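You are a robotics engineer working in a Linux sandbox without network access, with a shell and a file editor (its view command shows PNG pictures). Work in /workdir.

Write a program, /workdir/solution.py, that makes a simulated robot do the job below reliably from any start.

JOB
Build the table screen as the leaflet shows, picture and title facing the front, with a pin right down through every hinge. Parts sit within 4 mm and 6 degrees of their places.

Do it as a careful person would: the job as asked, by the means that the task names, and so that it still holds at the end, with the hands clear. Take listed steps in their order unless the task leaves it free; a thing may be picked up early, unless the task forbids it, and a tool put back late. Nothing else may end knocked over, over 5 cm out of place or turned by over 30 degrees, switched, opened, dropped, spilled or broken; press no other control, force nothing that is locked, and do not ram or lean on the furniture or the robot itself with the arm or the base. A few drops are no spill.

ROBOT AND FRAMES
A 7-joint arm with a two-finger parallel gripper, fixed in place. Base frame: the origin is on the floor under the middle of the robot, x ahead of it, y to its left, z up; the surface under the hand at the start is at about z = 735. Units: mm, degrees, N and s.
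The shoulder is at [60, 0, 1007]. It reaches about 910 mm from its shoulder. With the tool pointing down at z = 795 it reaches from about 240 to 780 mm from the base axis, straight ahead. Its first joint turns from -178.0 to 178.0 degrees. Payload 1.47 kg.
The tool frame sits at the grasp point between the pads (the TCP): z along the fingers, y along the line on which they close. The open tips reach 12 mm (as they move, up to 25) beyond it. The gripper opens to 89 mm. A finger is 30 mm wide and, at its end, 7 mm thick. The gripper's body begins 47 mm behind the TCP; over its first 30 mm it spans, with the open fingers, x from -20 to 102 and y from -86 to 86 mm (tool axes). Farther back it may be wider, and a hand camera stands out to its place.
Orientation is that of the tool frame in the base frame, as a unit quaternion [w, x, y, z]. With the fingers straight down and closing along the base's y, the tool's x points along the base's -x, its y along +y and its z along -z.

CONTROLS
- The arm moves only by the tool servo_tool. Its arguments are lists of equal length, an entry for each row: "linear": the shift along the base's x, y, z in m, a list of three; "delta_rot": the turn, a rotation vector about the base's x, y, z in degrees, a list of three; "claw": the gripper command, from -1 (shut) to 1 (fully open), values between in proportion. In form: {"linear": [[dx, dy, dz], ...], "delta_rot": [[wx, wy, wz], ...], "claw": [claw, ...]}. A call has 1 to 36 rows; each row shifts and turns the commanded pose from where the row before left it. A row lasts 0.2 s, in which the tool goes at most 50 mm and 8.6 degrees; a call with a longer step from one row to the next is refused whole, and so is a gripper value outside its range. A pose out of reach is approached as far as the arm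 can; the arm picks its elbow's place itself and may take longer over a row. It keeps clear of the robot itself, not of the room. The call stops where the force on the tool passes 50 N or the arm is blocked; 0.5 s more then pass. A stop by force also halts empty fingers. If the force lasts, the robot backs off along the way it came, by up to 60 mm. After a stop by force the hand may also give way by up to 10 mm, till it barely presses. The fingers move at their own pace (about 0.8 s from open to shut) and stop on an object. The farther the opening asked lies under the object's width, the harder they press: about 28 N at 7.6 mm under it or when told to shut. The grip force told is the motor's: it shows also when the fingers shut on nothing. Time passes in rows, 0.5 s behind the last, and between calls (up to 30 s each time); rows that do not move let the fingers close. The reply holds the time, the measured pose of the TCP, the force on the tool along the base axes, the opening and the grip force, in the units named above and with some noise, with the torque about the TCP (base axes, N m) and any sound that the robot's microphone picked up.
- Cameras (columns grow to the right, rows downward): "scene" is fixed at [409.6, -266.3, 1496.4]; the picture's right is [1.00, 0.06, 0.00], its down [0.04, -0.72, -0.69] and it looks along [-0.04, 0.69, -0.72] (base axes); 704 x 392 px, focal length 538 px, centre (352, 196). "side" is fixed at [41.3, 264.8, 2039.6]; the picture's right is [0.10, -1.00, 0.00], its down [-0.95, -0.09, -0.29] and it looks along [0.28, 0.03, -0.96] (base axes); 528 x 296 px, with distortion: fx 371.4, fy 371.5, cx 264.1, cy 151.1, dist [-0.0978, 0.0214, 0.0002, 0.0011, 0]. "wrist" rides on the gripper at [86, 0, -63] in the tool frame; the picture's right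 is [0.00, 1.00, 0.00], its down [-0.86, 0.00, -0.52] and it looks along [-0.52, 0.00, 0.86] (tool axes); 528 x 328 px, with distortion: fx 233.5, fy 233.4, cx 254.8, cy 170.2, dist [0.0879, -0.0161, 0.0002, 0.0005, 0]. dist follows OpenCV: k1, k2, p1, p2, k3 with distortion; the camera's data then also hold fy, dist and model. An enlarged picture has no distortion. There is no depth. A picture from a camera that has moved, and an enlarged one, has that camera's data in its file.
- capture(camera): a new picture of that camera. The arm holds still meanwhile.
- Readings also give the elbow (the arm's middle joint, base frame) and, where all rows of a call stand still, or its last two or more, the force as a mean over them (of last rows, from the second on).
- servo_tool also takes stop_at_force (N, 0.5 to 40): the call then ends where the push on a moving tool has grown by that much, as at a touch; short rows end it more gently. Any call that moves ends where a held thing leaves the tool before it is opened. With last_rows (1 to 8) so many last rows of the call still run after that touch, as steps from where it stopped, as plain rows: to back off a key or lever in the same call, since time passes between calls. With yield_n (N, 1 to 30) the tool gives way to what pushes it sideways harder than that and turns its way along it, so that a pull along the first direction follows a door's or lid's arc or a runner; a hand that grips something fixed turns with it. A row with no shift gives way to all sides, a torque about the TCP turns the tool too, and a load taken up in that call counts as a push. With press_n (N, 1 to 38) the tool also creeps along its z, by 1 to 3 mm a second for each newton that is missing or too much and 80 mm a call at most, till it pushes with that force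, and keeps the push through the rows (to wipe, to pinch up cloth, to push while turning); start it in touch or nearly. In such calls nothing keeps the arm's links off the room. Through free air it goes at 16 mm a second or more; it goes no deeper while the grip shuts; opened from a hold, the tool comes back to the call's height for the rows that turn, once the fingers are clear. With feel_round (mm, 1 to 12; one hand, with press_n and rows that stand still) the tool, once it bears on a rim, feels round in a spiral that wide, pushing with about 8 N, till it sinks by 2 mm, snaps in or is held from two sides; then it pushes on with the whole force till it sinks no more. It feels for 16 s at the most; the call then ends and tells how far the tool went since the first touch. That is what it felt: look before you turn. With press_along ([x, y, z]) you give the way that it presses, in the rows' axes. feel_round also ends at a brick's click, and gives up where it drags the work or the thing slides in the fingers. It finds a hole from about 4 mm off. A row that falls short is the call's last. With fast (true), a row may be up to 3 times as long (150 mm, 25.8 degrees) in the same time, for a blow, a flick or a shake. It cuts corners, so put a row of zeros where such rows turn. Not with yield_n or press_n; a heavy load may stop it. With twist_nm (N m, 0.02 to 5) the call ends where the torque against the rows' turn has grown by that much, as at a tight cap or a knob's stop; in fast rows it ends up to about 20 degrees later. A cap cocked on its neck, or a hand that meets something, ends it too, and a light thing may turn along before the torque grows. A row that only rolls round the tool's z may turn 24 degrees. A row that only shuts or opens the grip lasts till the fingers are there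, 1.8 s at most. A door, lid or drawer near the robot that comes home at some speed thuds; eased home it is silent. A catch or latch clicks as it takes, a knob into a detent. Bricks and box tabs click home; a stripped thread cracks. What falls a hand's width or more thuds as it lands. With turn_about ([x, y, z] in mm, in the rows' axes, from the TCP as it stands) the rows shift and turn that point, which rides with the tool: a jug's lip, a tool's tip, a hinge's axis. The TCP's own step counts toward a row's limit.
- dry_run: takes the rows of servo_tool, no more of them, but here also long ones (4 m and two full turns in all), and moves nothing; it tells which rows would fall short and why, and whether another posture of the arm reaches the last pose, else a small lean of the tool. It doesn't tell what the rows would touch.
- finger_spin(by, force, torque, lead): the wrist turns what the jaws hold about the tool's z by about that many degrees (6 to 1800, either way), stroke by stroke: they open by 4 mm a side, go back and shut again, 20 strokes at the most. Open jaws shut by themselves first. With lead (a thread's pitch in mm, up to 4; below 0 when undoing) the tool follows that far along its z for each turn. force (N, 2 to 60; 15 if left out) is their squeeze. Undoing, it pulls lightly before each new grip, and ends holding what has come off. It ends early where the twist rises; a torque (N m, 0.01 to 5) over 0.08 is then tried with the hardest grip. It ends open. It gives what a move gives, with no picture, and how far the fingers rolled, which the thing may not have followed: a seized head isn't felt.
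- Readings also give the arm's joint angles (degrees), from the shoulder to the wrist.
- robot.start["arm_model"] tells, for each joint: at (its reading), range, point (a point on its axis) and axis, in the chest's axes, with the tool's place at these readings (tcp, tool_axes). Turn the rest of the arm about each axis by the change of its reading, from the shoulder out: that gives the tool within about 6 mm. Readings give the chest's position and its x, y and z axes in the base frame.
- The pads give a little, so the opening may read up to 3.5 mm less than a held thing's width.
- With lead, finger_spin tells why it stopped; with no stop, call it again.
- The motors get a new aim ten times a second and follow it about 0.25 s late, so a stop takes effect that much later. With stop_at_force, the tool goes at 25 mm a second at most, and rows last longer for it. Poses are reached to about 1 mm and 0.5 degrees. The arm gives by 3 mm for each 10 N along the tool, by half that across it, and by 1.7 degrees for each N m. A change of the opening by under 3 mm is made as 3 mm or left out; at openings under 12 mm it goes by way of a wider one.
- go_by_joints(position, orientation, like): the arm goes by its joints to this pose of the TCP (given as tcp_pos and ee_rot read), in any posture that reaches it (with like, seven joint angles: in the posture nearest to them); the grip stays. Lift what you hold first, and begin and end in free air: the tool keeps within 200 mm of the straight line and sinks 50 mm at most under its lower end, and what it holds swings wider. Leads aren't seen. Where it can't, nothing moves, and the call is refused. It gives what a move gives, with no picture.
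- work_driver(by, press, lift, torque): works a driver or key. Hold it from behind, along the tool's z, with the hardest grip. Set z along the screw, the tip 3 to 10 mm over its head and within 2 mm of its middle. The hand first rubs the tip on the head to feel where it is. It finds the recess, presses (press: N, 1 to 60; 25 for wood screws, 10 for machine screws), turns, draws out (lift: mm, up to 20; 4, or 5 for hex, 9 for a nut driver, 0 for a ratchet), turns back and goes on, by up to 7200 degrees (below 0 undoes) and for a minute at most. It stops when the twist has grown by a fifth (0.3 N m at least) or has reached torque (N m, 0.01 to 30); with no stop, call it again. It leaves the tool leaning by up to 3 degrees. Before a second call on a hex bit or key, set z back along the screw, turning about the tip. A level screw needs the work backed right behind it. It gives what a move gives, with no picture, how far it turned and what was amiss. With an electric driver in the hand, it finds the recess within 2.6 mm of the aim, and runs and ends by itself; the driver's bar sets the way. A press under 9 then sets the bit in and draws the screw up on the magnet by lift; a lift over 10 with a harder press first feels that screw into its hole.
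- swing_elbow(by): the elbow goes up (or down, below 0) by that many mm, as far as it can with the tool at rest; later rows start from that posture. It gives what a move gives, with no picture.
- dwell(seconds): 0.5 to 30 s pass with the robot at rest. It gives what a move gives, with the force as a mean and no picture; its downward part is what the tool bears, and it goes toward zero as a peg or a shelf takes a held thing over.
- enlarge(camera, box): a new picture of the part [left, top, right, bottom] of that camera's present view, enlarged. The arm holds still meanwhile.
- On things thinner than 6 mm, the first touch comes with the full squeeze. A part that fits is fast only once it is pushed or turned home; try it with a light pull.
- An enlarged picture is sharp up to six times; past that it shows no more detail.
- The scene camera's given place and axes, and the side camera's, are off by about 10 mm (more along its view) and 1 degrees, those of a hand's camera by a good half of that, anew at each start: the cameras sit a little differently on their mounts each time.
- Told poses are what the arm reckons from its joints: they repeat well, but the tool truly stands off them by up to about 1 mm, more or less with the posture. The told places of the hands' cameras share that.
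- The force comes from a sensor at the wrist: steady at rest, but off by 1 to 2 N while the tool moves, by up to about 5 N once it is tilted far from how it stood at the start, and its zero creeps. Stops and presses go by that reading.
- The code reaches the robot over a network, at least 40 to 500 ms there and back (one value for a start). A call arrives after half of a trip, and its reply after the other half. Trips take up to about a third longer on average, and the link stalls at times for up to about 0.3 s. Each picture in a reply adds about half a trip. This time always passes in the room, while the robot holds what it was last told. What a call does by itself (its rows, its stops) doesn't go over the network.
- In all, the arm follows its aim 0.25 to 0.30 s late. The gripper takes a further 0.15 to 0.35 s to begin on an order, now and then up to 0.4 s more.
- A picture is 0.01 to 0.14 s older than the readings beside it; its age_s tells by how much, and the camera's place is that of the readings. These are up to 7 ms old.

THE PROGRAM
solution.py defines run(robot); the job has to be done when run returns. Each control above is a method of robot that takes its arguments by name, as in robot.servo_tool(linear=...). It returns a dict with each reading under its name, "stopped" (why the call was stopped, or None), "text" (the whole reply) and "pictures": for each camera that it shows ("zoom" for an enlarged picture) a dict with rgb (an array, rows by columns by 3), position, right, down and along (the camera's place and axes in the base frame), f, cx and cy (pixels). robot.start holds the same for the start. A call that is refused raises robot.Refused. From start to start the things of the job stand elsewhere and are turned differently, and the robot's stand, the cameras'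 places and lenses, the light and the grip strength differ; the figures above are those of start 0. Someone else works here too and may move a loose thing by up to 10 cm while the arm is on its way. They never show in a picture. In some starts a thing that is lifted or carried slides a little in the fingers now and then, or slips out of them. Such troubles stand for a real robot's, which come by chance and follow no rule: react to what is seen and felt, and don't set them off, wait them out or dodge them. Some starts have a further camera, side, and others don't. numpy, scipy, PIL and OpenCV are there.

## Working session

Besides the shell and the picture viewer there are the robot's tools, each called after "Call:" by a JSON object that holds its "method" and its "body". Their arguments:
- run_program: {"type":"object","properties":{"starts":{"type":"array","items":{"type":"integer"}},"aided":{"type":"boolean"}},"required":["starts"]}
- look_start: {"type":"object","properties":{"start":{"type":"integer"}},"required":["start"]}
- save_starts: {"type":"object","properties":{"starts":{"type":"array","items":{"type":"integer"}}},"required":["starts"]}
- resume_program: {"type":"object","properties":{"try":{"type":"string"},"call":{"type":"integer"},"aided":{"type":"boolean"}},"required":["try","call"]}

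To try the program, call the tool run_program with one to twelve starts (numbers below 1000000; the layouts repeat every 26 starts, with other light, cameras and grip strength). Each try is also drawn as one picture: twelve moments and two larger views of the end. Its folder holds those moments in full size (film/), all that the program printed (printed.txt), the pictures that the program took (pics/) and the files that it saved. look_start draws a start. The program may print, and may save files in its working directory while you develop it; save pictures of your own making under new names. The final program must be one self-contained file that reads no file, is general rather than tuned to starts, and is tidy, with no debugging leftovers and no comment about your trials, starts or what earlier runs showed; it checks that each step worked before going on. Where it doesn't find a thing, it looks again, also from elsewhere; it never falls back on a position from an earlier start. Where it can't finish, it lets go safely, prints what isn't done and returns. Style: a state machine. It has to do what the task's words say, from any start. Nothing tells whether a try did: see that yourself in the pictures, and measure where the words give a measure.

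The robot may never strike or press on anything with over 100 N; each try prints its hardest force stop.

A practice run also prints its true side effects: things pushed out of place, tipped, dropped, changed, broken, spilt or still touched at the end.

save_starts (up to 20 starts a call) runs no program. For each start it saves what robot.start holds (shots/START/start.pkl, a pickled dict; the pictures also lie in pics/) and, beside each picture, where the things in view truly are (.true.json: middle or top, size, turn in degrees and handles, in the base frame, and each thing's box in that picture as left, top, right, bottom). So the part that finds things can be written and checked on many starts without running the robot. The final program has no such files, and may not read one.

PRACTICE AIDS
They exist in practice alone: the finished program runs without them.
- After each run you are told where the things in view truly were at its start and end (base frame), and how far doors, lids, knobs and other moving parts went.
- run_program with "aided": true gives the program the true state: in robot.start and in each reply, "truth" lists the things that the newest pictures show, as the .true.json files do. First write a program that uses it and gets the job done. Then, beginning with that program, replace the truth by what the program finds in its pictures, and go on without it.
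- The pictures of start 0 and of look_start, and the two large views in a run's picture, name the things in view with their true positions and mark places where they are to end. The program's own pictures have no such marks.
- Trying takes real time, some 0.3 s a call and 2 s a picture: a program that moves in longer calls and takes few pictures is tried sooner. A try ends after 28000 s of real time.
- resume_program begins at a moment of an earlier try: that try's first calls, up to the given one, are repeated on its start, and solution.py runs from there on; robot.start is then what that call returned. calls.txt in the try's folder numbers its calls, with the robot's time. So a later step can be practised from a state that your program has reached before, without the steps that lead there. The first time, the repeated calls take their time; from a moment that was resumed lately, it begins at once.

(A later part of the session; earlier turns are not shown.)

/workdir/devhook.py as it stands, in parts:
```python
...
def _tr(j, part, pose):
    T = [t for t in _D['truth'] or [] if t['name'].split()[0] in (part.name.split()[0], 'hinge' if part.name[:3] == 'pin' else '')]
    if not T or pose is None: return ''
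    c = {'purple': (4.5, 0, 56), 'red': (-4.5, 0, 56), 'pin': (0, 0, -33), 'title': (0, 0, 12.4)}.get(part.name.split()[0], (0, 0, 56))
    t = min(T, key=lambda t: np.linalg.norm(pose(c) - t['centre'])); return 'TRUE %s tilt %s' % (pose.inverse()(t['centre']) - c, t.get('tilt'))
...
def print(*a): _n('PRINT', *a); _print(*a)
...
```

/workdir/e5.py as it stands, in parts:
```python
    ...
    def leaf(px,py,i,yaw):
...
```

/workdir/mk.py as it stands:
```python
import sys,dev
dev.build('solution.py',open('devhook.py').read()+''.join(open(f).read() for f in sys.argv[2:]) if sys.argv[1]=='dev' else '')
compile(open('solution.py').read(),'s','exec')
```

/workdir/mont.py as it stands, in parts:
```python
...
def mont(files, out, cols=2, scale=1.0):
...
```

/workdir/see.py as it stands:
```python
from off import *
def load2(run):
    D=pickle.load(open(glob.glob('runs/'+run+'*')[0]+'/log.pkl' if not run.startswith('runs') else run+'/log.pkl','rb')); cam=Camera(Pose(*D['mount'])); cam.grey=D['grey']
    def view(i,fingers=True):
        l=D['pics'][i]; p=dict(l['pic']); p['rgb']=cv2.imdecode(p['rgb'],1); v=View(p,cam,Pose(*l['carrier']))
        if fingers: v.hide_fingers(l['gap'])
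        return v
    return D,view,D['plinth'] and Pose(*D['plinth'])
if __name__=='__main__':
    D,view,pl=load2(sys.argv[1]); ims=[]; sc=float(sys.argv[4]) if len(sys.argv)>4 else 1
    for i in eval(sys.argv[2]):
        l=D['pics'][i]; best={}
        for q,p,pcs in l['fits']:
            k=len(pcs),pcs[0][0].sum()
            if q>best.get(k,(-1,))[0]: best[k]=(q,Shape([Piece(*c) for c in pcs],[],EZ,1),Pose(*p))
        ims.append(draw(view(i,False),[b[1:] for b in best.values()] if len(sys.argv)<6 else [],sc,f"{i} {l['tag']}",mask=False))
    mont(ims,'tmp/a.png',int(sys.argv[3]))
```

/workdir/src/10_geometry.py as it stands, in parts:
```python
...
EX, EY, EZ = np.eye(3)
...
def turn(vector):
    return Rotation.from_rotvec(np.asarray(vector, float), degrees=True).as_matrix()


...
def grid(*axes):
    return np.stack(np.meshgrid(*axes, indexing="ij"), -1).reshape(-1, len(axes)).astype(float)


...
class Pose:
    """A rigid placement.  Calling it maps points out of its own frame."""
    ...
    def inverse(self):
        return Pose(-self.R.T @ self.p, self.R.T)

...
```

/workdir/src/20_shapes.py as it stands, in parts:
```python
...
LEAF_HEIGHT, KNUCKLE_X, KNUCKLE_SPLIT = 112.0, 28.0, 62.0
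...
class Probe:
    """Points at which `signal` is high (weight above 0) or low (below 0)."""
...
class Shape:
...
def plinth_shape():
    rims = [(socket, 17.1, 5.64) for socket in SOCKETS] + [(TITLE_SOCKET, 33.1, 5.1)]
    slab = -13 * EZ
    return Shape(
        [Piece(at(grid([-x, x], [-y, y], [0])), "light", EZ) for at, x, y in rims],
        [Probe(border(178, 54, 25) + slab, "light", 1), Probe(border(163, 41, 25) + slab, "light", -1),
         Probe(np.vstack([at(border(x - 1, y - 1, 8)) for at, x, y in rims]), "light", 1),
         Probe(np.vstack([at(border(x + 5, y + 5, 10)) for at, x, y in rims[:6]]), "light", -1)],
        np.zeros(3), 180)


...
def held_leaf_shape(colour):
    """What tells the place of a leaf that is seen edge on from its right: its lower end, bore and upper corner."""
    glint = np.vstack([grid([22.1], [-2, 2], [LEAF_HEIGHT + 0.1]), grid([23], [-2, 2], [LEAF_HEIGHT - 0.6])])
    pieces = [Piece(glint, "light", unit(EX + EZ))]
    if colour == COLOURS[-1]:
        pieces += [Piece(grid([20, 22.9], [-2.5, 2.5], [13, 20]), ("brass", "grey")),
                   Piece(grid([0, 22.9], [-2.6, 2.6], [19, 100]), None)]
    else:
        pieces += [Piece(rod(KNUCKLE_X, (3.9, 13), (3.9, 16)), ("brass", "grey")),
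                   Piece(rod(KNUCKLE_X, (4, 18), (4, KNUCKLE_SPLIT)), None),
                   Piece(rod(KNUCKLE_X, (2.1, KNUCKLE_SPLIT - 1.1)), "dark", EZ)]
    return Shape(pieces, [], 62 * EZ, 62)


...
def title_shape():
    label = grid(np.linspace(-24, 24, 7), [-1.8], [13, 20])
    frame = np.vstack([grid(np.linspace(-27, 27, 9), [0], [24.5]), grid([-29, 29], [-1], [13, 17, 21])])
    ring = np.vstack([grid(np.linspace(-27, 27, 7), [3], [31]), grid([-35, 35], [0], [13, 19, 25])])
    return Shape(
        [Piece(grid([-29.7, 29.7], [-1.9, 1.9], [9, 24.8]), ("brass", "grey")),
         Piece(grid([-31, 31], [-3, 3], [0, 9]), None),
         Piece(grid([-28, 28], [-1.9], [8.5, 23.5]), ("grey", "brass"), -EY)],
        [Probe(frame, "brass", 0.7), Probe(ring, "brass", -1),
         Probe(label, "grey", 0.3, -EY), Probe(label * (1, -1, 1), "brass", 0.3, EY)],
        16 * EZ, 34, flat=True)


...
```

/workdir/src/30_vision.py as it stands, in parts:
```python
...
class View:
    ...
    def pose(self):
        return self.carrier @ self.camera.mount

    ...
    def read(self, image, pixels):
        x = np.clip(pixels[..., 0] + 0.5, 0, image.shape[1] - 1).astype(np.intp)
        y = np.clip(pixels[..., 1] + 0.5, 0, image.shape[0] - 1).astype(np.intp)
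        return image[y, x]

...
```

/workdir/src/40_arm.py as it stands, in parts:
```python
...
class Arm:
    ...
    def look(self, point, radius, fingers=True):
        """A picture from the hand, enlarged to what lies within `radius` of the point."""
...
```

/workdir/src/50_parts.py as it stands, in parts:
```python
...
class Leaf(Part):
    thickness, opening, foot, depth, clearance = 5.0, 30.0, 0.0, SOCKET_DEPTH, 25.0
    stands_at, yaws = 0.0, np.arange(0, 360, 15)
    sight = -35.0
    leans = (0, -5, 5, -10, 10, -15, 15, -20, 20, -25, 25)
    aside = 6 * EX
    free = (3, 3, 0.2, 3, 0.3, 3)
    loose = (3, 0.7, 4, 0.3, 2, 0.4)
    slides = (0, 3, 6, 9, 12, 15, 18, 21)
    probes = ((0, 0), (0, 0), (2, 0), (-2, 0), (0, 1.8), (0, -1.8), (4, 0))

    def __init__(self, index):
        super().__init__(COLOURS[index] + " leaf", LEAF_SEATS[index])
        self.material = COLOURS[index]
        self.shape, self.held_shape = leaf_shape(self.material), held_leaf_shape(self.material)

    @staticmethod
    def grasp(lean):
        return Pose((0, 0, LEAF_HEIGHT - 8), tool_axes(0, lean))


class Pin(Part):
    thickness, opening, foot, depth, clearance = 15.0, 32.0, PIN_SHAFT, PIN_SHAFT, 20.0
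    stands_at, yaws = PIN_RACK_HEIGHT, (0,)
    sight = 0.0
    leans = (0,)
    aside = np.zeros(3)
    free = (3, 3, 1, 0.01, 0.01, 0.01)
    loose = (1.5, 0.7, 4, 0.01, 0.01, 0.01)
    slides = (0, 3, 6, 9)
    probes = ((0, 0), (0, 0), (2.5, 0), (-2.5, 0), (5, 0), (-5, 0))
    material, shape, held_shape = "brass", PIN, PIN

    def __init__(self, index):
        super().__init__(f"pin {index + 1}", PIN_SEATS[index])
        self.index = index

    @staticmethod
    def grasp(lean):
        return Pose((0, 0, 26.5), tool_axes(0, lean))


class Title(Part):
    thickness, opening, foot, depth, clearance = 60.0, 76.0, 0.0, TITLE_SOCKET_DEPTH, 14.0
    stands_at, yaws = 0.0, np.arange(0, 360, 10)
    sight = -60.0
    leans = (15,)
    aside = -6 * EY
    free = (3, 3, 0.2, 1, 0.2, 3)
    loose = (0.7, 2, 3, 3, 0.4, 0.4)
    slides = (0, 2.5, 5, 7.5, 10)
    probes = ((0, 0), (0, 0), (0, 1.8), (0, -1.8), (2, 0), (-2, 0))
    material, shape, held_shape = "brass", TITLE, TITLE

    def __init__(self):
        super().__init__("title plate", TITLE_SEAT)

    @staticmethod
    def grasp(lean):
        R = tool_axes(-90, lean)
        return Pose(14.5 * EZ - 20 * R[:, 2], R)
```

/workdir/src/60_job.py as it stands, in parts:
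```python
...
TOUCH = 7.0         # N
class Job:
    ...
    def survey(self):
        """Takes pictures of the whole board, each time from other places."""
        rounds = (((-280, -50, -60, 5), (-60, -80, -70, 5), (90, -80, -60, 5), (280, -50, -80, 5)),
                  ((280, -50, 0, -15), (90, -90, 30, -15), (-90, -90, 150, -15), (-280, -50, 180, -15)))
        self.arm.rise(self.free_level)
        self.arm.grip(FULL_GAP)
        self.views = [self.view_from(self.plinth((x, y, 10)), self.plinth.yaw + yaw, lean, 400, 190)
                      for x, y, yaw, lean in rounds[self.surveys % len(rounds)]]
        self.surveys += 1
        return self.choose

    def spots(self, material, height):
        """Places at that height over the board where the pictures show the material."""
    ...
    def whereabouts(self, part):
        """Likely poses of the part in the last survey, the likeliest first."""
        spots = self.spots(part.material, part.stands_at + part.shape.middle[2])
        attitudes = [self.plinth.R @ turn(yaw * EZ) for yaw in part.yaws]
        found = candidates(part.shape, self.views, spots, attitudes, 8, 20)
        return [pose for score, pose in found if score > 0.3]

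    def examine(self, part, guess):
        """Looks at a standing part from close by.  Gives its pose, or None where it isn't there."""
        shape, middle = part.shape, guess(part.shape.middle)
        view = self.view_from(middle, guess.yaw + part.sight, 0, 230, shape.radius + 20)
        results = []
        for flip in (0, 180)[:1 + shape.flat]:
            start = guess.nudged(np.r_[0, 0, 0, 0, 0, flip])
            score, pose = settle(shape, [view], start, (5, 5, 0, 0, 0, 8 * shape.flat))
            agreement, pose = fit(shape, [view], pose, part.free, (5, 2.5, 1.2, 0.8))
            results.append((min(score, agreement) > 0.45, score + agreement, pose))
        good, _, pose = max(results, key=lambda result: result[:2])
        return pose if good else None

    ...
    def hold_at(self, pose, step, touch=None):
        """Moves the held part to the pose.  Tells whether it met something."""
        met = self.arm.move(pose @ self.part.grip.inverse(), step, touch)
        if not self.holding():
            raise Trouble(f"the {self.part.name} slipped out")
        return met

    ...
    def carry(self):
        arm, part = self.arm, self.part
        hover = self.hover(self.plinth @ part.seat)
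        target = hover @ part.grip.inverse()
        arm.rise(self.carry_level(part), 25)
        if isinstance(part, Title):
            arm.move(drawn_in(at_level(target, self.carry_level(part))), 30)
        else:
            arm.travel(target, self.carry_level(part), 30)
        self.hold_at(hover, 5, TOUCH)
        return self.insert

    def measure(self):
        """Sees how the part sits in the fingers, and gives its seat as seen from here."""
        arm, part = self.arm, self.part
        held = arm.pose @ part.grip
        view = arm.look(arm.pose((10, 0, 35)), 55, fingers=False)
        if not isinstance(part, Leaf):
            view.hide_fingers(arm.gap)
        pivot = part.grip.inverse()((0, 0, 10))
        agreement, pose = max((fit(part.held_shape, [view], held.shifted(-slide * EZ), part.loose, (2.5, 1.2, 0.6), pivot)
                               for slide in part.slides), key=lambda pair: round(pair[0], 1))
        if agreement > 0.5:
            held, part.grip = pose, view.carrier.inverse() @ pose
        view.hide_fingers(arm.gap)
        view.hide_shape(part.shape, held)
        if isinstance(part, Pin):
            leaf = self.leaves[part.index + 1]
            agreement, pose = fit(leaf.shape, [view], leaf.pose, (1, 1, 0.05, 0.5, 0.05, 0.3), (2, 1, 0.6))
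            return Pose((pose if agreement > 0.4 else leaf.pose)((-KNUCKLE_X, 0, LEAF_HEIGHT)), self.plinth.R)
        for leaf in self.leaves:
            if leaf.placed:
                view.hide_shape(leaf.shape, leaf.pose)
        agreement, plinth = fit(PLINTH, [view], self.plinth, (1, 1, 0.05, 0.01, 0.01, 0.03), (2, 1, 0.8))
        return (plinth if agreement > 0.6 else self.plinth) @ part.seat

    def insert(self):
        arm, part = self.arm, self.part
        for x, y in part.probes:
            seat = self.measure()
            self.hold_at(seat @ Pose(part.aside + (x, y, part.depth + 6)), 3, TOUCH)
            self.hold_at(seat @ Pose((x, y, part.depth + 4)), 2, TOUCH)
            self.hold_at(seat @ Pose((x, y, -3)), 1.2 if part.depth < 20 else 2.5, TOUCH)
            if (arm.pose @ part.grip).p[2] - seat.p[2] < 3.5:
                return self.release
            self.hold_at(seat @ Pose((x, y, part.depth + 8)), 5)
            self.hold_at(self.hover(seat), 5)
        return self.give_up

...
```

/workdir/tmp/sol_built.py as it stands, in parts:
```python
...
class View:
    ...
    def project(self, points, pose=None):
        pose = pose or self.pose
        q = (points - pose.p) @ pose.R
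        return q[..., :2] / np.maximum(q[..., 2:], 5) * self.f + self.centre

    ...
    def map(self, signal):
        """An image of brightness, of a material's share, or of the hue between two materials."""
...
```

View /workdir/tmp/a.png

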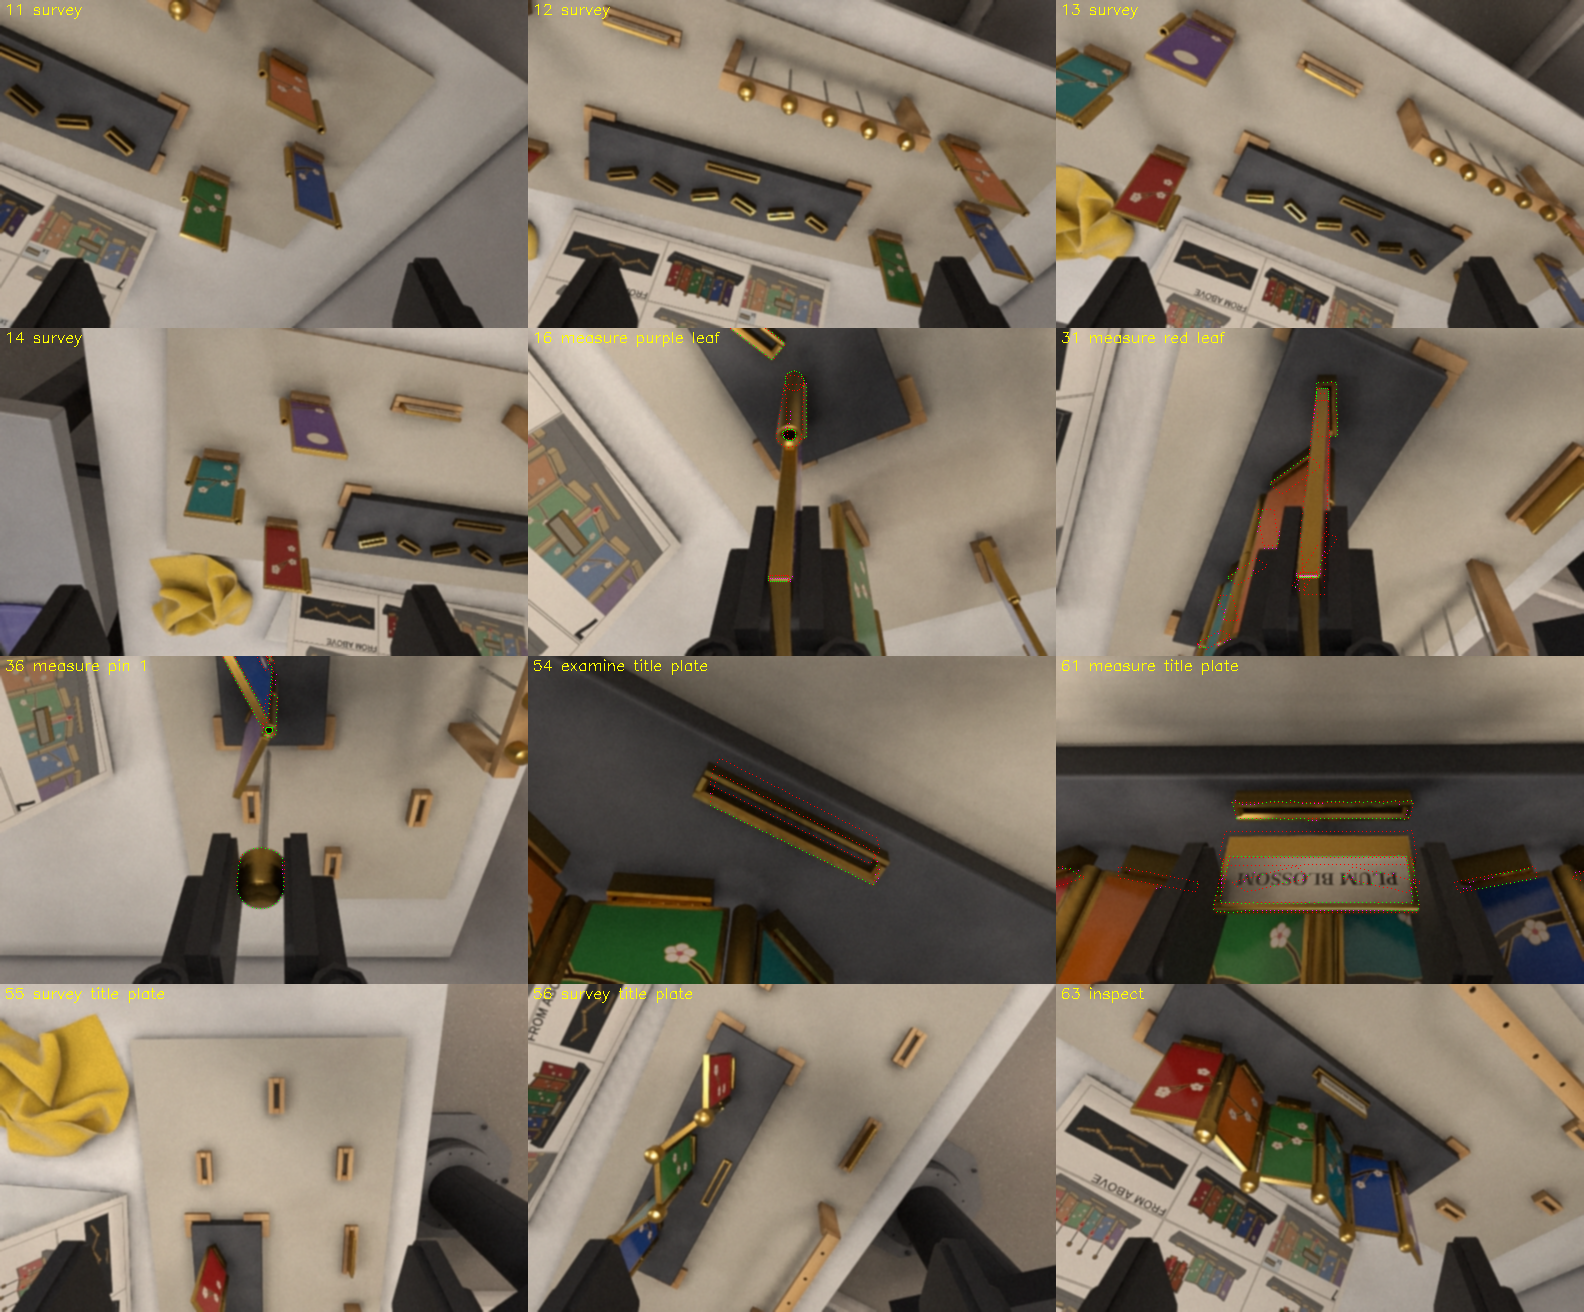

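```bash
cd /workdir; cat > ed.py <<'EOF'
def sub(f,a,b,n=1):
    s=open(f).read(); assert a in s,(f,a[:60]); open(f,'w').write(s.replace(a,b) if n==0 else s.replace(a,b,n))
def between(f,a,b,new):
    s=open(f).read(); i=s.index(a); j=s.index(b,i+1) if b else len(s); open(f,'w').write(s[:i]+new+s[j:])
G,SH,V,A,P,J=['src/'+x for x in ('10_geometry.py','20_shapes.py','30_vision.py','40_arm.py','50_parts.py','60_job.py')]
EOF
python3 - <<'EOF'
from ed import *
sub(SH,"grid([22.1], [-2, 2], [LEAF_HEIGHT + 0.1]), grid([23], [-2, 2], [LEAF_HEIGHT - 0.6])","grid([22], [-2.4, 2.4], [LEAF_HEIGHT + 0.15]), grid([23.1], [-2.4, 2.4], [LEAF_HEIGHT - 0.65])")
between(SH,"    label = grid(np.linspace(-24","    return Shape(",'''    label = grid(np.linspace(-24, 24, 7), [-1.9], [14, 19])
    top = grid(np.linspace(-28, 28, 15), [0], [24.8])
    ring = np.vstack([grid(np.linspace(-27, 27, 9), [3], [30]), grid([-34, 34], [0], [20, 23, 26])])
''')
sub(SH,'''[Probe(frame, "brass", 0.7), Probe(ring, "brass", -1),
         Probe(label, "grey", 0.3, -EY), Probe(label * (1, -1, 1), "brass", 0.3, EY)]''','''[Probe(top, "brass", 0.7), Probe(ring, "brass", -1),
         Probe(label, "grey", 0.4, -EY), Probe(label * (1, -1, 1), "brass", 0.4, EY)]''')
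sub(P,"    aside = 6 * EX\n","    aside = np.array([7, 10, 0])\n")
sub(P,"free = (3, 3, 1, 0.01, 0.01, 0.01)","free = (3, 3, 0.1, 0.01, 0.01, 0.01)")
sub(P,"    sight = -35.0\n","    sight, in_hand = -35.0, ((14, 0, 24), 42)\n")
sub(P,"    sight = 0.0\n","    sight, in_hand = 0.0, ((0, 0, 60), 48)\n")
sub(P,"    sight = -60.0\n","    sight, in_hand = -60.0, ((0, 0, 22), 32)\n")
sub(J,"view = arm.look(arm.pose((10, 0, 35)), 55, fingers=False)","view = arm.look(arm.pose(part.in_hand[0]), part.in_hand[1], fingers=False)")
sub(J,"        for leaf in self.leaves:\n            if leaf.placed:","        if isinstance(part, Title):\n            return self.plinth @ part.seat\n        for leaf in self.leaves:\n            if leaf.placed:")
sub(J,"(((-280, -50, -60, 5), (-60, -80, -70, 5), (90, -80, -60, 5), (280, -50, -80, 5)),","(((-290, -80, -70, 10), (-110, -130, -70, 10), (110, -130, -70, 10), (290, -80, -80, 10)),")
sub(J,"self.plinth.yaw + yaw, lean, 400, 190)","self.plinth.yaw + yaw, lean, 360, 160)")
sub(J,"        attitudes = [self.plinth.R @ turn(yaw * EZ) for yaw in part.yaws]\n","        spots = spots[(abs(self.plinth.inverse()(spots)[:, :2]) > (175, 50)).any(1)]\n        attitudes = [self.plinth.R @ turn(yaw * EZ) for yaw in part.yaws]\n")
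sub(J,"min(score, agreement) > 0.45","min(score + 0.1, agreement) > 0.62")
sub('devhook.py',"'pin': (0, 0, -33)","'pin': (0, 0, -32)")
sub(J,"self.hold_at(seat @ Pose(part.aside + (x, y, part.depth + 6)), 3, TOUCH)","self.hold_at(seat @ Pose(part.aside * (1, 0, 0) + (x, y, part.depth + 6)), 3, TOUCH)")
EOF
python3 mk.py dev; cat > summ.py <<'EOF'
import sys,glob,re,numpy as np
np.set_printoptions(precision=2,suppress=True,linewidth=200)
arr=lambda s:np.array([float(x) for x in s.split()])
S={}
for d in sorted(sum([glob.glob('runs/'+a+'*') for a in sys.argv[1:]],[])):
    try: L=open(d+'/notes.txt').read().split('\n')
    except: continue
    print('==',d); part=''; last=''
    for l in L:
        A=re.findall(r'\[([-0-9. e+]*)\]',re.sub(r'#\d+ \[[^\]]*\]','',l)); show=False; w=l.split()
        if len(w)<2: continue
        k=w[1]
        try:
            if k=='examine': part=w[2]; show='None' in l; kind='leaf' if w[3]=='leaf' else part
            if k=='examine' and 'TRUE' in l: S.setdefault('exam '+kind,[]).append(arr(A[-1]))
            if k=='measure':
                sl=arr(A[0]); show=abs(sl).max()>2 or last=='measure'; S.setdefault('slid '+kind+('R' if part=='red' else ''),[]).append(np.r_[sl,arr(A[1])])
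                if 'TRUE' in l: S.setdefault('held '+kind+('R' if part=='red' else ''),[]).append(arr(A[-1]))
            if k=='touch': show=abs(arr(A[0])[2])>2.5; S.setdefault('touch '+kind,[]).append(arr(A[0]))
            if k=='seen': show='None' in l or float(re.search(r'\] (\S+) \[',l).group(1))>2
            if k=='cal': S.setdefault('yaw',[]).append([float(re.search(r'\] (\S+) he',l).group(1))])
        except Exception as e: show=True
        if k not in('examine','measure','touch','seen','cal','plinth') and not(k=='survey' and not part) and 'is built' not in l: show=True
        if k!='touch': last=k
        if show: print(re.sub(r'\s+',' ',re.sub(r'(#\d+) \[[^\]]*\]',r'\1',l) if k!='examine' else l)[:210])
if '-s' in sys.argv:
    for k,r in S.items(): r=np.array(r); print(k,len(r),np.median(r,0),'sd',1.48*np.median(abs(r-np.median(r,0)),0))
EOF
```

```text
(no output)
```

Call:
{"method": "run_program", "body": {"starts": [4,5,6,8,9,10], "aided": true}}

```text
start 4: the program ran to its end; ended at 788 s after 356 calls; force stops 0; side effects: none; picture: runs/012_start4/film.png
truly, at the start (base frame, mm): purple screen leaf middle [599.0, 94.0, 803.0], turned -45.0 degrees; blue screen leaf middle [245.0, 568.0, 803.0], turned -45.0 degrees; teal screen leaf middle [716.0, 98.0, 803.0], turned -45.0 degrees; green screen leaf middle [369.0, 571.0, 803.0], turned -45.0 degrees; orange screen leaf middle [242.0, 451.0, 803.0], turned -45.0 degrees; red screen leaf middle [712.0, 228.0, 803.0], turned -45.0 degrees; hinge pin middle [303.0, 357.0, 797.0], turned -45.0 degrees; hinge pin middle [330.0, 330.0, 797.0], turned -45.0 degrees; hinge pin middle [357.0, 303.0, 797.0], turned -45.0 degrees; hinge pin middle [384.0, 276.0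, 797.0], turned -45.0 degrees; hinge pin middle [411.0, 250.0, 797.0], turned -45.0 degrees; title plate middle [496.0, 175.0, 759.0], turned -45.0 degrees
truly, at the end (base frame, mm): purple screen leaf middle [445.0, 474.0, 821.0], turned -71.0 degrees; blue screen leaf middle [479.0, 443.0, 821.0], turned -20.0 degrees; teal screen leaf middle [516.0, 407.0, 821.0], turned -70.0 degrees; green screen leaf middle [552.0, 371.0, 821.0], turned -20.0 degrees; orange screen leaf middle [587.0, 335.0, 821.0], turned -69.0 degrees; red screen leaf middle [619.0, 301.0, 821.0], turned -20.0 degrees; hinge pin middle [453.0, 452.0, 845.0], turned -45.0 degrees; hinge pin middle [597.0, 309.0, 845.0], turned -49.0 degrees; hinge pin middle [506.0, 433.0, 845.0], turned -45.0 degrees; hinge pin middle [526.0, 381.0, 845.0], turned -46.0 degrees; hinge pin middle [577.0, 362.0, 845.0], turned -44.0 degrees; title plate middle [501.0, 357.0, 777.0], turned -44.0 degrees; screen board middle [486.0, 342.0, 782.0], turned -45.0 degrees; slate plinth middle [525.0, 380.0, 762.0], turned -45.0 degrees; screen leaflet middle [688.0, 557.0, 868.0], turned -40.0 degrees
The screen is built.

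start 5: the program ran to its end; ended at 846 s after 391 calls; force stops 0; side effects: none; picture: runs/012_start5/film.png
truly, at the start (base frame, mm): purple screen leaf middle [599.0, 165.0, 803.0], turned -45.0 degrees; blue screen leaf middle [245.0, 639.0, 803.0], turned -45.0 degrees; teal screen leaf middle [716.0, 168.0, 803.0], turned -45.0 degrees; green screen leaf middle [369.0, 642.0, 803.0], turned -45.0 degrees; orange screen leaf middle [242.0, 522.0, 803.0], turned -45.0 degrees; red screen leaf middle [712.0, 299.0, 803.0], turned -45.0 degrees; hinge pin middle [303.0, 428.0, 797.0], turned -45.0 degrees; hinge pin middle [330.0, 401.0, 797.0], turned -45.0 degrees; hinge pin middle [357.0, 374.0, 797.0], turned -45.0 degrees; hinge pin middle [384.0, 347.0, 797.0], turned -45.0 degrees; hinge pin middle [411.0, 320.0, 797.0], turned -45.0 degrees; title plate middle [496.0, 246.0, 759.0], turned -45.0 degrees; screen board middle [486.0, 412.0, 782.0], turned -45.0 degrees; slate plinth middle [525.0, 451.0, 762.0], turned -45.0 degrees
truly, at the end (base frame, mm): purple screen leaf middle [445.0, 546.0, 821.0], turned -70.0 degrees; blue screen leaf middle [479.0, 514.0, 821.0], turned -20.0 degrees; teal screen leaf middle [515.0, 477.0, 821.0], turned -70.0 degrees; green screen leaf middle [551.0, 442.0, 821.0], turned -19.0 degrees; orange screen leaf middle [587.0, 406.0, 821.0], turned -70.0 degrees; red screen leaf middle [619.0, 372.0, 821.0], turned -20.0 degrees; hinge pin middle [453.0, 524.0, 845.0], turned -45.0 degrees; hinge pin middle [597.0, 380.0, 845.0], turned -54.0 degrees; hinge pin middle [525.0, 451.0, 845.0], turned -44.0 degrees; hinge pin middle [578.0, 433.0, 845.0], turned -38.0 degrees; hinge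 pin middle [506.0, 504.0, 845.0], turned -45.0 degrees; title plate middle [496.0, 246.0, 759.0], turned -45.0 degrees; slate plinth middle [525.0, 451.0, 762.0], turned -45.0 degrees; screen board middle [486.0, 412.0, 782.0], turned -45.0 degrees
pick: the title plate is out of reach
pick: the fingers met something over the title plate
Not done: title plate

start 6: the program ran to its end; ended at 881 s after 366 calls; force stops 0; side effects: none; picture: runs/012_start6/film.png
truly, at the start (base frame, mm): purple screen leaf middle [563.0, 59.0, 803.0], turned -45.0 degrees; blue screen leaf middle [210.0, 532.0, 803.0], turned -45.0 degrees; teal screen leaf middle [680.0, 62.0, 803.0], turned -45.0 degrees; green screen leaf middle [334.0, 536.0, 803.0], turned -45.0 degrees; orange screen leaf middle [206.0, 416.0, 803.0], turned -45.0 degrees; red screen leaf middle [677.0, 193.0, 803.0], turned -45.0 degrees; hinge pin middle [268.0, 322.0, 797.0], turned -45.0 degrees; hinge pin middle [295.0, 295.0, 797.0], turned -45.0 degrees; hinge pin middle [322.0, 268.0, 797.0], turned -45.0 degrees; hinge pin middle [349.0, 241.0, 797.0], turned -45.0 degrees; hinge pin middle [375.0, 214.0, 797.0], turned -45.0 degrees; title plate middle [461.0, 140.0, 759.0], turned -45.0 degrees; slate plinth middle [489.0, 345.0, 762.0], turned -45.0 degrees; screen board middle [450.0, 306.0, 782.0], turned -45.0 degrees; screen leaflet middle [636.0, 548.0, 868.0], turned -39.0 degrees
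truly, at the end (base frame, mm): purple screen leaf middle [410.0, 439.0, 821.0], turned -70.0 degrees; blue screen leaf middle [444.0, 408.0, 821.0], turned -20.0 degrees; teal screen leaf middle [480.0, 371.0, 821.0], turned -70.0 degrees; green screen leaf middle [516.0, 336.0, 821.0], turned -19.0 degrees; orange screen leaf middle [552.0, 300.0, 821.0], turned -70.0 degrees; red screen leaf middle [584.0, 265.0, 821.0], turned -21.0 degrees; hinge pin middle [418.0, 416.0, 845.0], turned -42.0 degrees; hinge pin middle [471.0, 398.0, 845.0], turned -44.0 degrees; hinge pin middle [561.0, 273.0, 845.0], turned -44.0 degrees; hinge pin middle [543.0, 327.0, 845.0], turned -51.0 degrees; hinge pin middle [490.0, 345.0, 845.0], turned -44.0 degrees; title plate middle [461.0, 140.0, 759.0], turned -45.0 degrees
pick: the title plate is out of reach
pick: the title plate is out of reach
Not done: title plate

start 8: the program ran to its end; ended at 934 s after 371 calls; force stops 0; side effects: none; picture: runs/012_start8/film.png
truly, at the start (base frame, mm): purple screen leaf middle [599.0, 94.0, 803.0], turned -45.0 degrees; blue screen leaf middle [245.0, 568.0, 803.0], turned -45.0 degrees; teal screen leaf middle [716.0, 98.0, 803.0], turned -45.0 degrees; green screen leaf middle [369.0, 571.0, 803.0], turned -45.0 degrees; orange screen leaf middle [242.0, 451.0, 803.0], turned -45.0 degrees; red screen leaf middle [712.0, 228.0, 803.0], turned -45.0 degrees; hinge pin middle [303.0, 357.0, 797.0], turned -45.0 degrees; hinge pin middle [330.0, 330.0, 797.0], turned -45.0 degrees; hinge pin middle [357.0, 303.0, 797.0], turned -45.0 degrees; hinge pin middle [384.0, 276.0, 797.0], turned -45.0 degrees; hinge pin middle [411.0, 250.0, 797.0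], turned -45.0 degrees; title plate middle [496.0, 175.0, 759.0], turned -45.0 degrees; screen board middle [486.0, 342.0, 782.0], turned -45.0 degrees; slate plinth middle [525.0, 380.0, 762.0], turned -45.0 degrees; screen leaflet middle [693.0, 558.0, 868.0], turned -50.0 degrees
truly, at the end (base frame, mm): purple screen leaf middle [445.0, 475.0, 821.0], turned -70.0 degrees; blue screen leaf middle [480.0, 443.0, 821.0], turned -19.0 degrees; teal screen leaf middle [515.0, 407.0, 821.0], turned -70.0 degrees; green screen leaf middle [552.0, 371.0, 821.0], turned -20.0 degrees; orange screen leaf middle [587.0, 335.0, 821.0], turned -70.0 degrees; red screen leaf middle [619.0, 301.0, 821.0], turned -20.0 degrees; hinge pin middle [453.0, 452.0, 845.0], turned -44.0 degrees; hinge pin middle [506.0, 434.0, 845.0], turned -45.0 degrees; hinge pin middle [526.0, 381.0, 845.0], turned -45.0 degrees; hinge pin middle [597.0, 309.0, 845.0], turned -44.0 degrees; hinge pin middle [578.0, 361.0, 845.0], turned -45.0 degrees; title plate middle [496.0, 175.0, 759.0], turned -45.0 degrees; screen board middle [486.0, 342.0, 782.0], turned -45.0 degrees
Not done: title plate

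start 9: the program ran to its end; ended at 61 s after 37 calls; force stops 0; side effects: none; picture: runs/012_start9/film.png
truly, at the start (base frame, mm): purple screen leaf middle [599.0, 94.0, 803.0], turned -45.0 degrees; blue screen leaf middle [245.0, 568.0, 803.0], turned -45.0 degrees; teal screen leaf middle [716.0, 98.0, 803.0], turned -45.0 degrees; green screen leaf middle [369.0, 571.0, 803.0], turned -45.0 degrees; orange screen leaf middle [242.0, 451.0, 803.0], turned -45.0 degrees; red screen leaf middle [712.0, 228.0, 803.0], turned -45.0 degrees; hinge pin middle [303.0, 357.0, 797.0], turned -45.0 degrees; hinge pin middle [330.0, 330.0, 797.0], turned -45.0 degrees; hinge pin middle [357.0, 303.0, 797.0], turned -45.0 degrees; hinge pin middle [384.0, 276.0, 797.0], turned -45.0 degrees; hinge pin middle [411.0, 250.0, 797.0], turned -45.0 degrees; title plate middle [496.0, 175.0, 759.0], turned -45.0 degrees; screen board middle [486.0, 342.0, 782.0], turned -45.0 degrees; slate plinth middle [525.0, 380.0, 762.0], turned -45.0 degrees
truly, at the end (base frame, mm): purple screen leaf middle [599.0, 94.0, 803.0], turned -45.0 degrees; blue screen leaf middle [245.0, 568.0, 803.0], turned -45.0 degrees; teal screen leaf middle [716.0, 98.0, 803.0], turned -45.0 degrees; green screen leaf middle [369.0, 571.0, 803.0], turned -45.0 degrees; orange screen leaf middle [242.0, 451.0, 803.0], turned -45.0 degrees; red screen leaf middle [712.0, 228.0, 803.0], turned -45.0 degrees; hinge pin middle [303.0, 357.0, 797.0], turned -45.0 degrees; hinge pin middle [330.0, 330.0, 797.0], turned -45.0 degrees; hinge pin middle [357.0, 303.0, 797.0], turned -45.0 degrees; hinge pin middle [384.0, 276.0, 797.0], turned -45.0 degrees; hinge pin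 middle [411.0, 250.0, 797.0], turned -45.0 degrees; title plate middle [496.0, 175.0, 759.0], turned -45.0 degrees; screen board middle [486.0, 342.0, 782.0], turned -45.0 degrees; slate plinth middle [525.0, 380.0, 762.0], turned -45.0 degrees
survey: the arm fell short of its aim
find_plinth: the arm fell short of its aim
find_plinth: the arm fell short of its aim
find_plinth: the arm fell short of its aim
find_plinth: the arm fell short of its aim
find_plinth: the arm fell short of its aim
find_plinth: the arm fell short of its aim
find_plinth: the arm fell short of its aim
find_plinth: the arm fell short of its aim
find_plinth: the arm fell short of its aim
find_plinth: the arm fell short of its aim
find_plinth: the arm fell short of its aim
find_plinth: the arm fell short of its aim
Not done: purple leaf, blue leaf, teal leaf, green leaf, orange leaf, red leaf, pin 1, pin 2, pin 3, pin 4, pin 5, title plate

start 10: the program ran to its end; ended at 40 s after 24 calls; force stops 0; side effects: none; picture: runs/012_start10/film.png
truly, at the start (base frame, mm): purple screen leaf middle [528.0, 94.0, 803.0], turned -45.0 degrees; blue screen leaf middle [175.0, 568.0, 803.0], turned -45.0 degrees; teal screen leaf middle [645.0, 98.0, 803.0], turned -45.0 degrees; green screen leaf middle [298.0, 571.0, 803.0], turned -45.0 degrees; orange screen leaf middle [171.0, 451.0, 803.0], turned -45.0 degrees; red screen leaf middle [642.0, 228.0, 803.0], turned -45.0 degrees; hinge pin middle [233.0, 357.0, 797.0], turned -45.0 degrees; hinge pin middle [260.0, 330.0, 797.0], turned -45.0 degrees; hinge pin middle [286.0, 303.0, 797.0], turned -45.0 degrees; hinge pin middle [313.0, 276.0, 797.0], turned -45.0 degrees; hinge pin middle [340.0, 250.0, 797.0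], turned -45.0 degrees; title plate middle [426.0, 175.0, 759.0], turned -45.0 degrees; screen board middle [415.0, 342.0, 782.0], turned -45.0 degrees; slate plinth middle [454.0, 380.0, 762.0], turned -45.0 degrees
truly, at the end (base frame, mm): purple screen leaf middle [528.0, 94.0, 803.0], turned -45.0 degrees; blue screen leaf middle [175.0, 568.0, 803.0], turned -45.0 degrees; teal screen leaf middle [645.0, 98.0, 803.0], turned -45.0 degrees; green screen leaf middle [298.0, 571.0, 803.0], turned -45.0 degrees; orange screen leaf middle [171.0, 451.0, 803.0], turned -45.0 degrees; red screen leaf middle [642.0, 228.0, 803.0], turned -45.0 degrees; hinge pin middle [233.0, 357.0, 797.0], turned -45.0 degrees; hinge pin middle [260.0, 330.0, 797.0], turned -45.0 degrees; hinge pin middle [286.0, 303.0, 797.0], turned -45.0 degrees; hinge pin middle [313.0, 276.0, 797.0], turned -45.0 degrees; hinge pin middle [340.0, 250.0, 797.0], turned -45.0 degrees; title plate middle [426.0, 175.0, 759.0], turned -45.0 degrees; slate plinth middle [454.0, 380.0, 762.0], turned -45.0 degrees; screen board middle [415.0, 342.0, 782.0], turned -45.0 degrees; screen leaflet middle [648.0, 546.0, 868.0], turned -37.0 degrees
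calibrate: the arm fell short of its aim
find_plinth: the arm fell short of its aim
find_plinth: the arm fell short of its aim
find_plinth: the arm fell short of its aim
find_plinth: the arm fell short of its aim
find_plinth: the arm fell short of its aim
find_plinth: the arm fell short of its aim
find_plinth: the arm fell short of its aim
find_plinth: the arm fell short of its aim
find_plinth: the arm fell short of its aim
find_plinth: the arm fell short of its aim
find_plinth: the arm fell short of its aim
calibrate: the arm fell short of its aim
give_up: the arm fell short of its aim
Not done: purple leaf, blue leaf, teal leaf, green leaf, orange leaf, red leaf, pin 1, pin 2, pin 3, pin 4, pin 5, title plate
```

```bash
cd /workdir; python3 summ.py 012_start4 012_start5 012_start6 012_start8 -s | cut -c1-190 | head -90; for k in 9 10; do grep -v PRINT runs/012_start$k/notes.txt | cut -c1-260 | sed -n '2,6p'; done
```

```text
== runs/012_start4
 144.2 measure #19 slid [ 1.4 -0. 2.4 0.3 0.5 -0.1] seat [ 0.4 -0.1 -0. ] TRUE [-2.3 1. -2. ] tilt 0
 545.0 examine title plate #54 [c0.45,0.44,0.42,0.42,0.41,0.41,0.37,0.34 s0.73 0.58 s0.36 1.00] [ 100. -164. -30.] None 
 552.5 examine title plate #55 [s0.00 0.00 s0.00 0.00] [380. 140. -30.] None 
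 558.7 examine title plate #56 [s0.44 0.18 s0.57 0.48] [408. 108. -30.] None 
 582.0 survey #60
 588.3 examine title plate #61 [c0.53,0.44,0.41,0.40,0.38,0.37,0.36,0.33 s0.62 0.49 s0.43 0.98] [ 128. -164. -30.] None 
 591.8 examine title plate #62 [s0.33 0.03 s0.46 0.07] [400. 140. -30.] None 
 603.5 examine title plate #63 [s0.44 0.08 s0.39 0.12] [ -8. 64. -30.] None 
 642.4 survey #67
 647.6 examine title plate #68 [c0.43,0.42,0.42,0.41,0.38,0.38,0.38,0.37 s0.65 0.57 s0.35 1.00] [ 100. -164. -30.] None 
 660.8 examine title plate #69 [s0.42 0.17 s0.52 0.48] [408. 108. -30.] None 
 667.0 examine title plate #70 [s0.00 0.00 s0.00 0.00] [380. 140. -30.] None 
 684.9 survey #74
 691.4 examine title plate #75 [c0.52,0.47,0.45,0.42,0.41,0.37,0.36,0.33 s0.62 0.47 s0.43 0.97] [ 128. -164. -30.] None 
 695.0 examine title plate #76 [s0.23 0.03 s0.46 0.06] [400. 140. -30.] None 
 705.7 examine title plate #77 [s0.33 0.14 s0.44 0.14] [ 12. 60. -30.] None 
 743.1 survey #81
== runs/012_start5
 377.3 examine pin 2 #39 [c0.68,0.64,0.64,0.59,0.51,0.42,0.41,0.40 s0.87 0.60] [-104. -172. 52.] None 
 498.8 examine pin 5 #52 [c0.51,0.42,0.41,0.40,0.39,0.38,0.37,0.35 s-0.00 0.00] [-24. -72. 52.] None 
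 502.6 examine pin 5 #53 [s0.00 0.00] [388. 12. 52.] None 
 505.3 examine pin 5 #54 [s-0.00 0.00] [140. -68. 52.] None 
 520.1 survey #58
 575.0 examine title plate #63 [c0.56,0.46,0.43,0.41,0.39,0.38,0.38,0.37 s0.63 0.49 s0.47 0.90] [ 128. -164. -30.] None 
 578.6 examine title plate #64 [s0.31 0.04 s0.47 0.03] [400. 140. -30.] None 
 589.2 examine title plate #65 [s0.31 0.11 s0.45 0.37] [ 8. 60. -30.] None 
 625.9 survey #69
 637.1 examine title plate #70 [c0.45,0.43,0.42,0.39,0.38,0.37,0.37,0.36 s0.00 0.00 s0.00 0.00] [384. 140. -30.] None 
 643.2 PRINT pick: the title plate is out of reach
 667.7 survey #75
 674.0 examine title plate #76 [c0.56,0.47,0.44,0.43,0.42,0.39,0.38,0.36 s0.62 0.52 s0.49 0.86] [ 128. -164. -30.] None 
 677.6 examine title plate #77 [s0.37 0.03 s0.47 0.03] [400. 140. -30.] None 
 688.6 examine title plate #78 [s0.39 0.20 s0.09 0.12] [148. 60. -30.] None 
 725.8 survey #82
 737.1 examine title plate #83 [c0.51,0.43,0.41,0.40,0.38,0.38,0.38,0.37 s0.00 0.00 s0.00 0.00] [384. 140. -30.] None 
 752.7 PRINT pick: the fingers met something over the title plate
 773.3 survey #88
 779.6 examine title plate #89 [c0.55,0.45,0.43,0.42,0.41,0.39,0.39,0.37 s0.60 0.46 s0.48 0.88] [ 128. -164. -30.] None 
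 782.8 examine title plate #90 [s0.38 0.03 s0.51 0.03] [396. 132. -30.] None 
 787.8 examine title plate #91 [s0.43 0.12 s0.48 0.51] [ -8. 68. -30.] None 
 813.7 survey #95
 825.0 examine title plate #96 [c0.46,0.44,0.42,0.41,0.41,0.38,0.38,0.37 s0.00 0.00 s0.00 0.00] [384. 140. -30.] None 
 828.3 examine title plate #97 [s0.32 0.00 s0.00 0.00] [ 8. 128. -30.] None 
 829.6 examine title plate #98 [s0.33 0.00 s0.00 0.00] [ 16. 108. -30.] None 
 845.9 survey #102
 845.9 PRINT Not done: title plate
== runs/012_start6
 149.1 measure #19 slid [ 0.6 0.1 -7. 0.1 0.5 0.1] seat [ 0.4 -0.1 -0. ] TRUE [-1.2 0.5 -0.6] tilt 0
 195.4 measure #22 slid [ 0. -0.1 -4.2 -0.1 0.4 -0. ] seat [ 0.2 0.1 -0. ] TRUE [-1.3 -0.3 -0.3] tilt 0
 534.2 examine pin 5 #51 [c0.59,0.58,0.56,0.50,0.49,0.47,0.44,0.43 s0.00 0.00] [ 20. -64. 52.] None 
 585.8 PRINT pick: the title plate is out of reach
 612.1 survey #59
 618.9 examine title plate #60 [c0.56,0.43,0.42,0.40,0.39,0.38,0.38,0.35 s0.62 0.49 s0.44 0.98] [ 128. -164. -30.] None 
 622.3 examine title plate #61 [s0.33 0.01 s0.47 0.15] [396. 128. -30.] None 
 633.4 examine title plate #62 [s0.39 0.20 s0.11 0.14] [152. 64. -30.] None 
 672.9 survey #66
 690.1 examine title plate #67 [c0.42,0.41,0.39,0.38,0.38,0.37,0.37,0.36 s0.44 0.17 s0.53 0.62] [404. 120. -30.] None 
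 696.6 examine title plate #68 [s0.46 0.18 s0.33 0.02] [384. 140. -30.] None 
 700.3 examine title plate #69 [s0.34 0.01 s0.00 0.00] [ 8. 124. -30.] None 
 718.1 survey #73
 724.9 examine title plate #74 [c0.55,0.48,0.40,0.39,0.38,0.37,0.37,0.35 s0.62 0.42 s0.36 0.98] [ 128. -164. -30.] None 
 728.8 examine title plate #75 [s0.38 0.03 s0.51 0.12] [396. 140. -30.] None 
 740.0 examine title plate #76 [s0.24 0.14 s0.47 0.12] [ 8. 60. -30.] None 
 778.9 survey #80
 795.7 PRINT pick: the title plate is out of reach
 821.7 survey #85
 828.5 examine title plate #86 [c0.54,0.48,0.41,0.39,0.39,0.39,0.38,0.34 s0.62 0.44 s0.36 0.98] [ 128. -164. -30.] None 
 832.0 examine title plate #87 [s0.36 0.02 s0.51 0.13] [396. 132. -30.] None 
 842.3 examine title plate #88 [s0.39 0.05 s0.34 0.11] [ 12. 64. -30.] None 
 880.6 survey #92
 880.6 PRINT Not done: title plate
== runs/012_start8
 603.8 examine title plate #54 [c0.43,0.42,0.41,0.39,0.38,0.37,0.36,0.36 s0.76 0.57 s0.30 0.64] [ 100. -164. -30.] None 
 615.7 examine title plate #55 [s0.43 0.03 s0.46 0.05] [392. 108. -30.] None 
 620.9 examine title plate #56 [s0.00 0.00 s0.00 0.00] [388. 136. -30.] None 
 640.8 survey #60
 648.0 examine title plate #61 [c0.52,0.46,0.40,0.40,0.39,0.37,0.35,0.35 s0.62 0.46 s0.35 1.00] [ 128. -164. -30.] None 
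 652.1 examine title plate #62 [s0.38 0.03 s0.46 0.07] [400. 140. -30.] None 
 663.7 examine title plate #63 [s0.37 0.15 s0.46 0.38] [ 8. 60. -30.] None 
 703.7 survey #67
 709.8 examine title plate #68 [c0.44,0.43,0.43,0.41,0.40,0.40,0.38,0.37 s0.75 0.58 s0.35 0.98] [ 100. -164. -30.] None 
 723.9 examine title plate #69 [s0.46 0.18 s0.58 0.57] [408. 112. -30.] None 
 732.5 examine title plate #70 [s0.34 0.00 s0.00 0.00] [ 12. 128. -30.] None 
 751.1 survey #74
 758.2 examine title plate #75 [c0.51,0.45,0.41,0.41,0.39,0.37,0.36,0.33 s0.63 0.52 s0.29 0.96] [ 128. -164. -30.] None 
 762.0 examine title plate #76 [s0.33 0.03 s0.51 0.06] [396. 132. -30.] None 
 773.1 examine title plate #77 [s0.36 0.11 s0.47 0.11] [ 8. 60. -30.] None 
 813.0 survey #81
 825.5 examine title plate #82 [c0.46,0.44,0.42,0.41,0.40,0.39,0.39,0.38 s0.00 0.00 s0.00 0.00] [384. 140. -30.] None 
  34.6 cal #10 [s0.96 1.00 s1.41 0.99 s1.20 1.00 s1.39 1.00 s1.40 1.00 s1.05 0.98 s1.27 0.98 s1.07 1.00 s1.07 1.00 s1.20 0.90] [524.7 380.2 776.9] -45.08 he [-3.8  3.  -2.9 -0.3  0.1  0.4]
  47.3    TEXT ["out of reach, approached as far as the arm can: row 13 (row 13: the arm would meet the robot's body; short by 6.0 mm and 5.0 degrees)"] [176.1, 31.2, -121.0, 124.5, 22.9, 67.5, -149.0]
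  48.4    TEXT ["out of reach, approached as far as the arm can: row 1 (row 1: the arm would meet the robot's body; short by 23.0 mm and 0.0 degrees)"] [176.1, 31.4, -121.3, 124.1, 22.8, 68.1, -149.0]
  49.5    TEXT ["out of reach, approached as far as the arm can: row 1 (row 1: the arm would meet the robot's body; short by 25.0 mm and 0.0 degrees)"] [176.0, 31.3, -121.2, 124.0, 22.8, 68.1, -149.0]
  50.7    TEXT ["out of reach, approached as far as the arm can: row 1 (row 1: the arm would meet the robot's body; short by 25.0 mm and 0.0 degrees)"] [176.0, 31.3, -121.2, 124.0, 22.8, 68.1, -149.0]
  11.4    TEXT ['out of reach, approached as far as the arm can: row 6 (row 6: joint 1 at its end (1 is at the shoulder); short by 4.0 mm and 1.0 degrees)'] [175.4, -56.9, -90.8, 94.5, -62.0, 91.6, -46.4]
  13.1    TEXT ['out of reach, approached as far as the arm can: row 2 (row 2: joint 1 at its end (1 is at the shoulder); short by 30.0 mm and 0.0 degrees)'] [175.5, -52.6, -92.9, 93.3, -57.9, 90.3, -48.6]
  14.8    TEXT ['out of reach, approached as far as the arm can: row 2 (row 2: joint 1 at its end (1 is at the shoulder); short by 25.0 mm and 0.0 degrees)'] [175.3, -50.5, -93.0, 92.1, -55.6, 90.4, -49.6]
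  16.6    TEXT ['out of reach, approached as far as the arm can: row 2 (row 2: joint 1 at its end (1 is at the shoulder); short by 33.0 mm and 0.0 degrees)'] [175.3, -47.0, -94.3, 91.1, -52.6, 89.7, -51.0]
  18.3    TEXT ['out of reach, approached as far as the arm can: row 2 (row 2: joint 1 at its end (1 is at the shoulder); short by 27.0 mm and 0.0 degrees)'] [175.6, -46.7, -93.5, 89.2, -52.3, 91.5, -51.7]
```

```bash
cd /workdir; python3 summ.py 012_start4 012_start5 012_start6 012_start8 -s | grep -E "^(exam|slid|held|touch|yaw)"; python3 summ.py 012_start8 | grep -v title | cut -c1-200; cat > t7.py <<'EOF'
from see import *
ims=[]
for run,idx in (('012_start4',(13,54,61)),('012_start8',(13,54,61))):
    D,view,pl=load2(run)
    for i in idx:
        v=view(i); c=v.project(pl((125,-165,-15))).astype(int); r=45 if i==13 else 160; k=int(200/r*100)/100
        m=np.dstack([v.map('grey'),v.map('brass'),v.map('wood')])*255
        for im in (v.rgb[:,:,::-1],m):
            im=cv2.getRectSubPix(np.clip(im,0,255).astype(np.uint8),(2*r,int(1.3*r)),(float(c[0]),float(c[1]))); ims.append(cv2.resize(im,(260,170)))
mont(ims,'tmp/a.png',6)
EOF
python3 t7.py
```

```text
yaw 4 [-45.] sd [0.02]
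exam leaf 24 [-0.4   0.5   0.05] sd [0.37 0.52 0.37]
slid leaf 20 [ 0.05 -0.1  -0.85  0.1   0.15  0.    0.15  0.15  0.  ] sd [0.52 0.15 0.81 0.15 0.37 0.15 0.22 0.07 0.  ]
held leaf 20 [-0.65  0.4   0.8 ] sd [0.81 0.89 1.18]
touch leaf 3 [0.6 0.3 0.8] sd [0.3  0.3  0.89]
slid leafR 4 [ 0.    0.05 -0.5   0.15  0.   -0.1   0.15  0.2   0.  ] sd [0.52 0.07 0.3  0.22 0.   0.   0.15 0.07 0.  ]
held leafR 4 [-0.95  0.1   0.55] sd [0.89 0.22 0.67]
exam pin 20 [0.  0.1 0.2] sd [0.22 0.44 0.3 ]
slid pin 20 [-0.3  -0.2  -0.9   0.05  0.    0.    0.5   0.2   0.  ] sd [0.15 0.3  0.3  0.07 0.15 0.15 0.3  0.3  0.37]
held pin 20 [0.2 0.4 0.6] sd [0.3  0.44 0.52]
exam title 5 [-197.1  354.7   -0.4] sd [3.4  7.25 0.3 ]
slid title 1 [-0.5  0.1 -1.9  0.   0.2  0.2  0.   0.   0. ] sd [0. 0. 0. 0. 0. 0. 0. 0. 0.]
held title 1 [0.8 1.6 0. ] sd [0. 0. 0.]
== runs/012_start8
 640.8 survey #60
 703.7 survey #67
 751.1 survey #74
 813.0 survey #81
 870.3 survey #88
 932.3 survey #95
```

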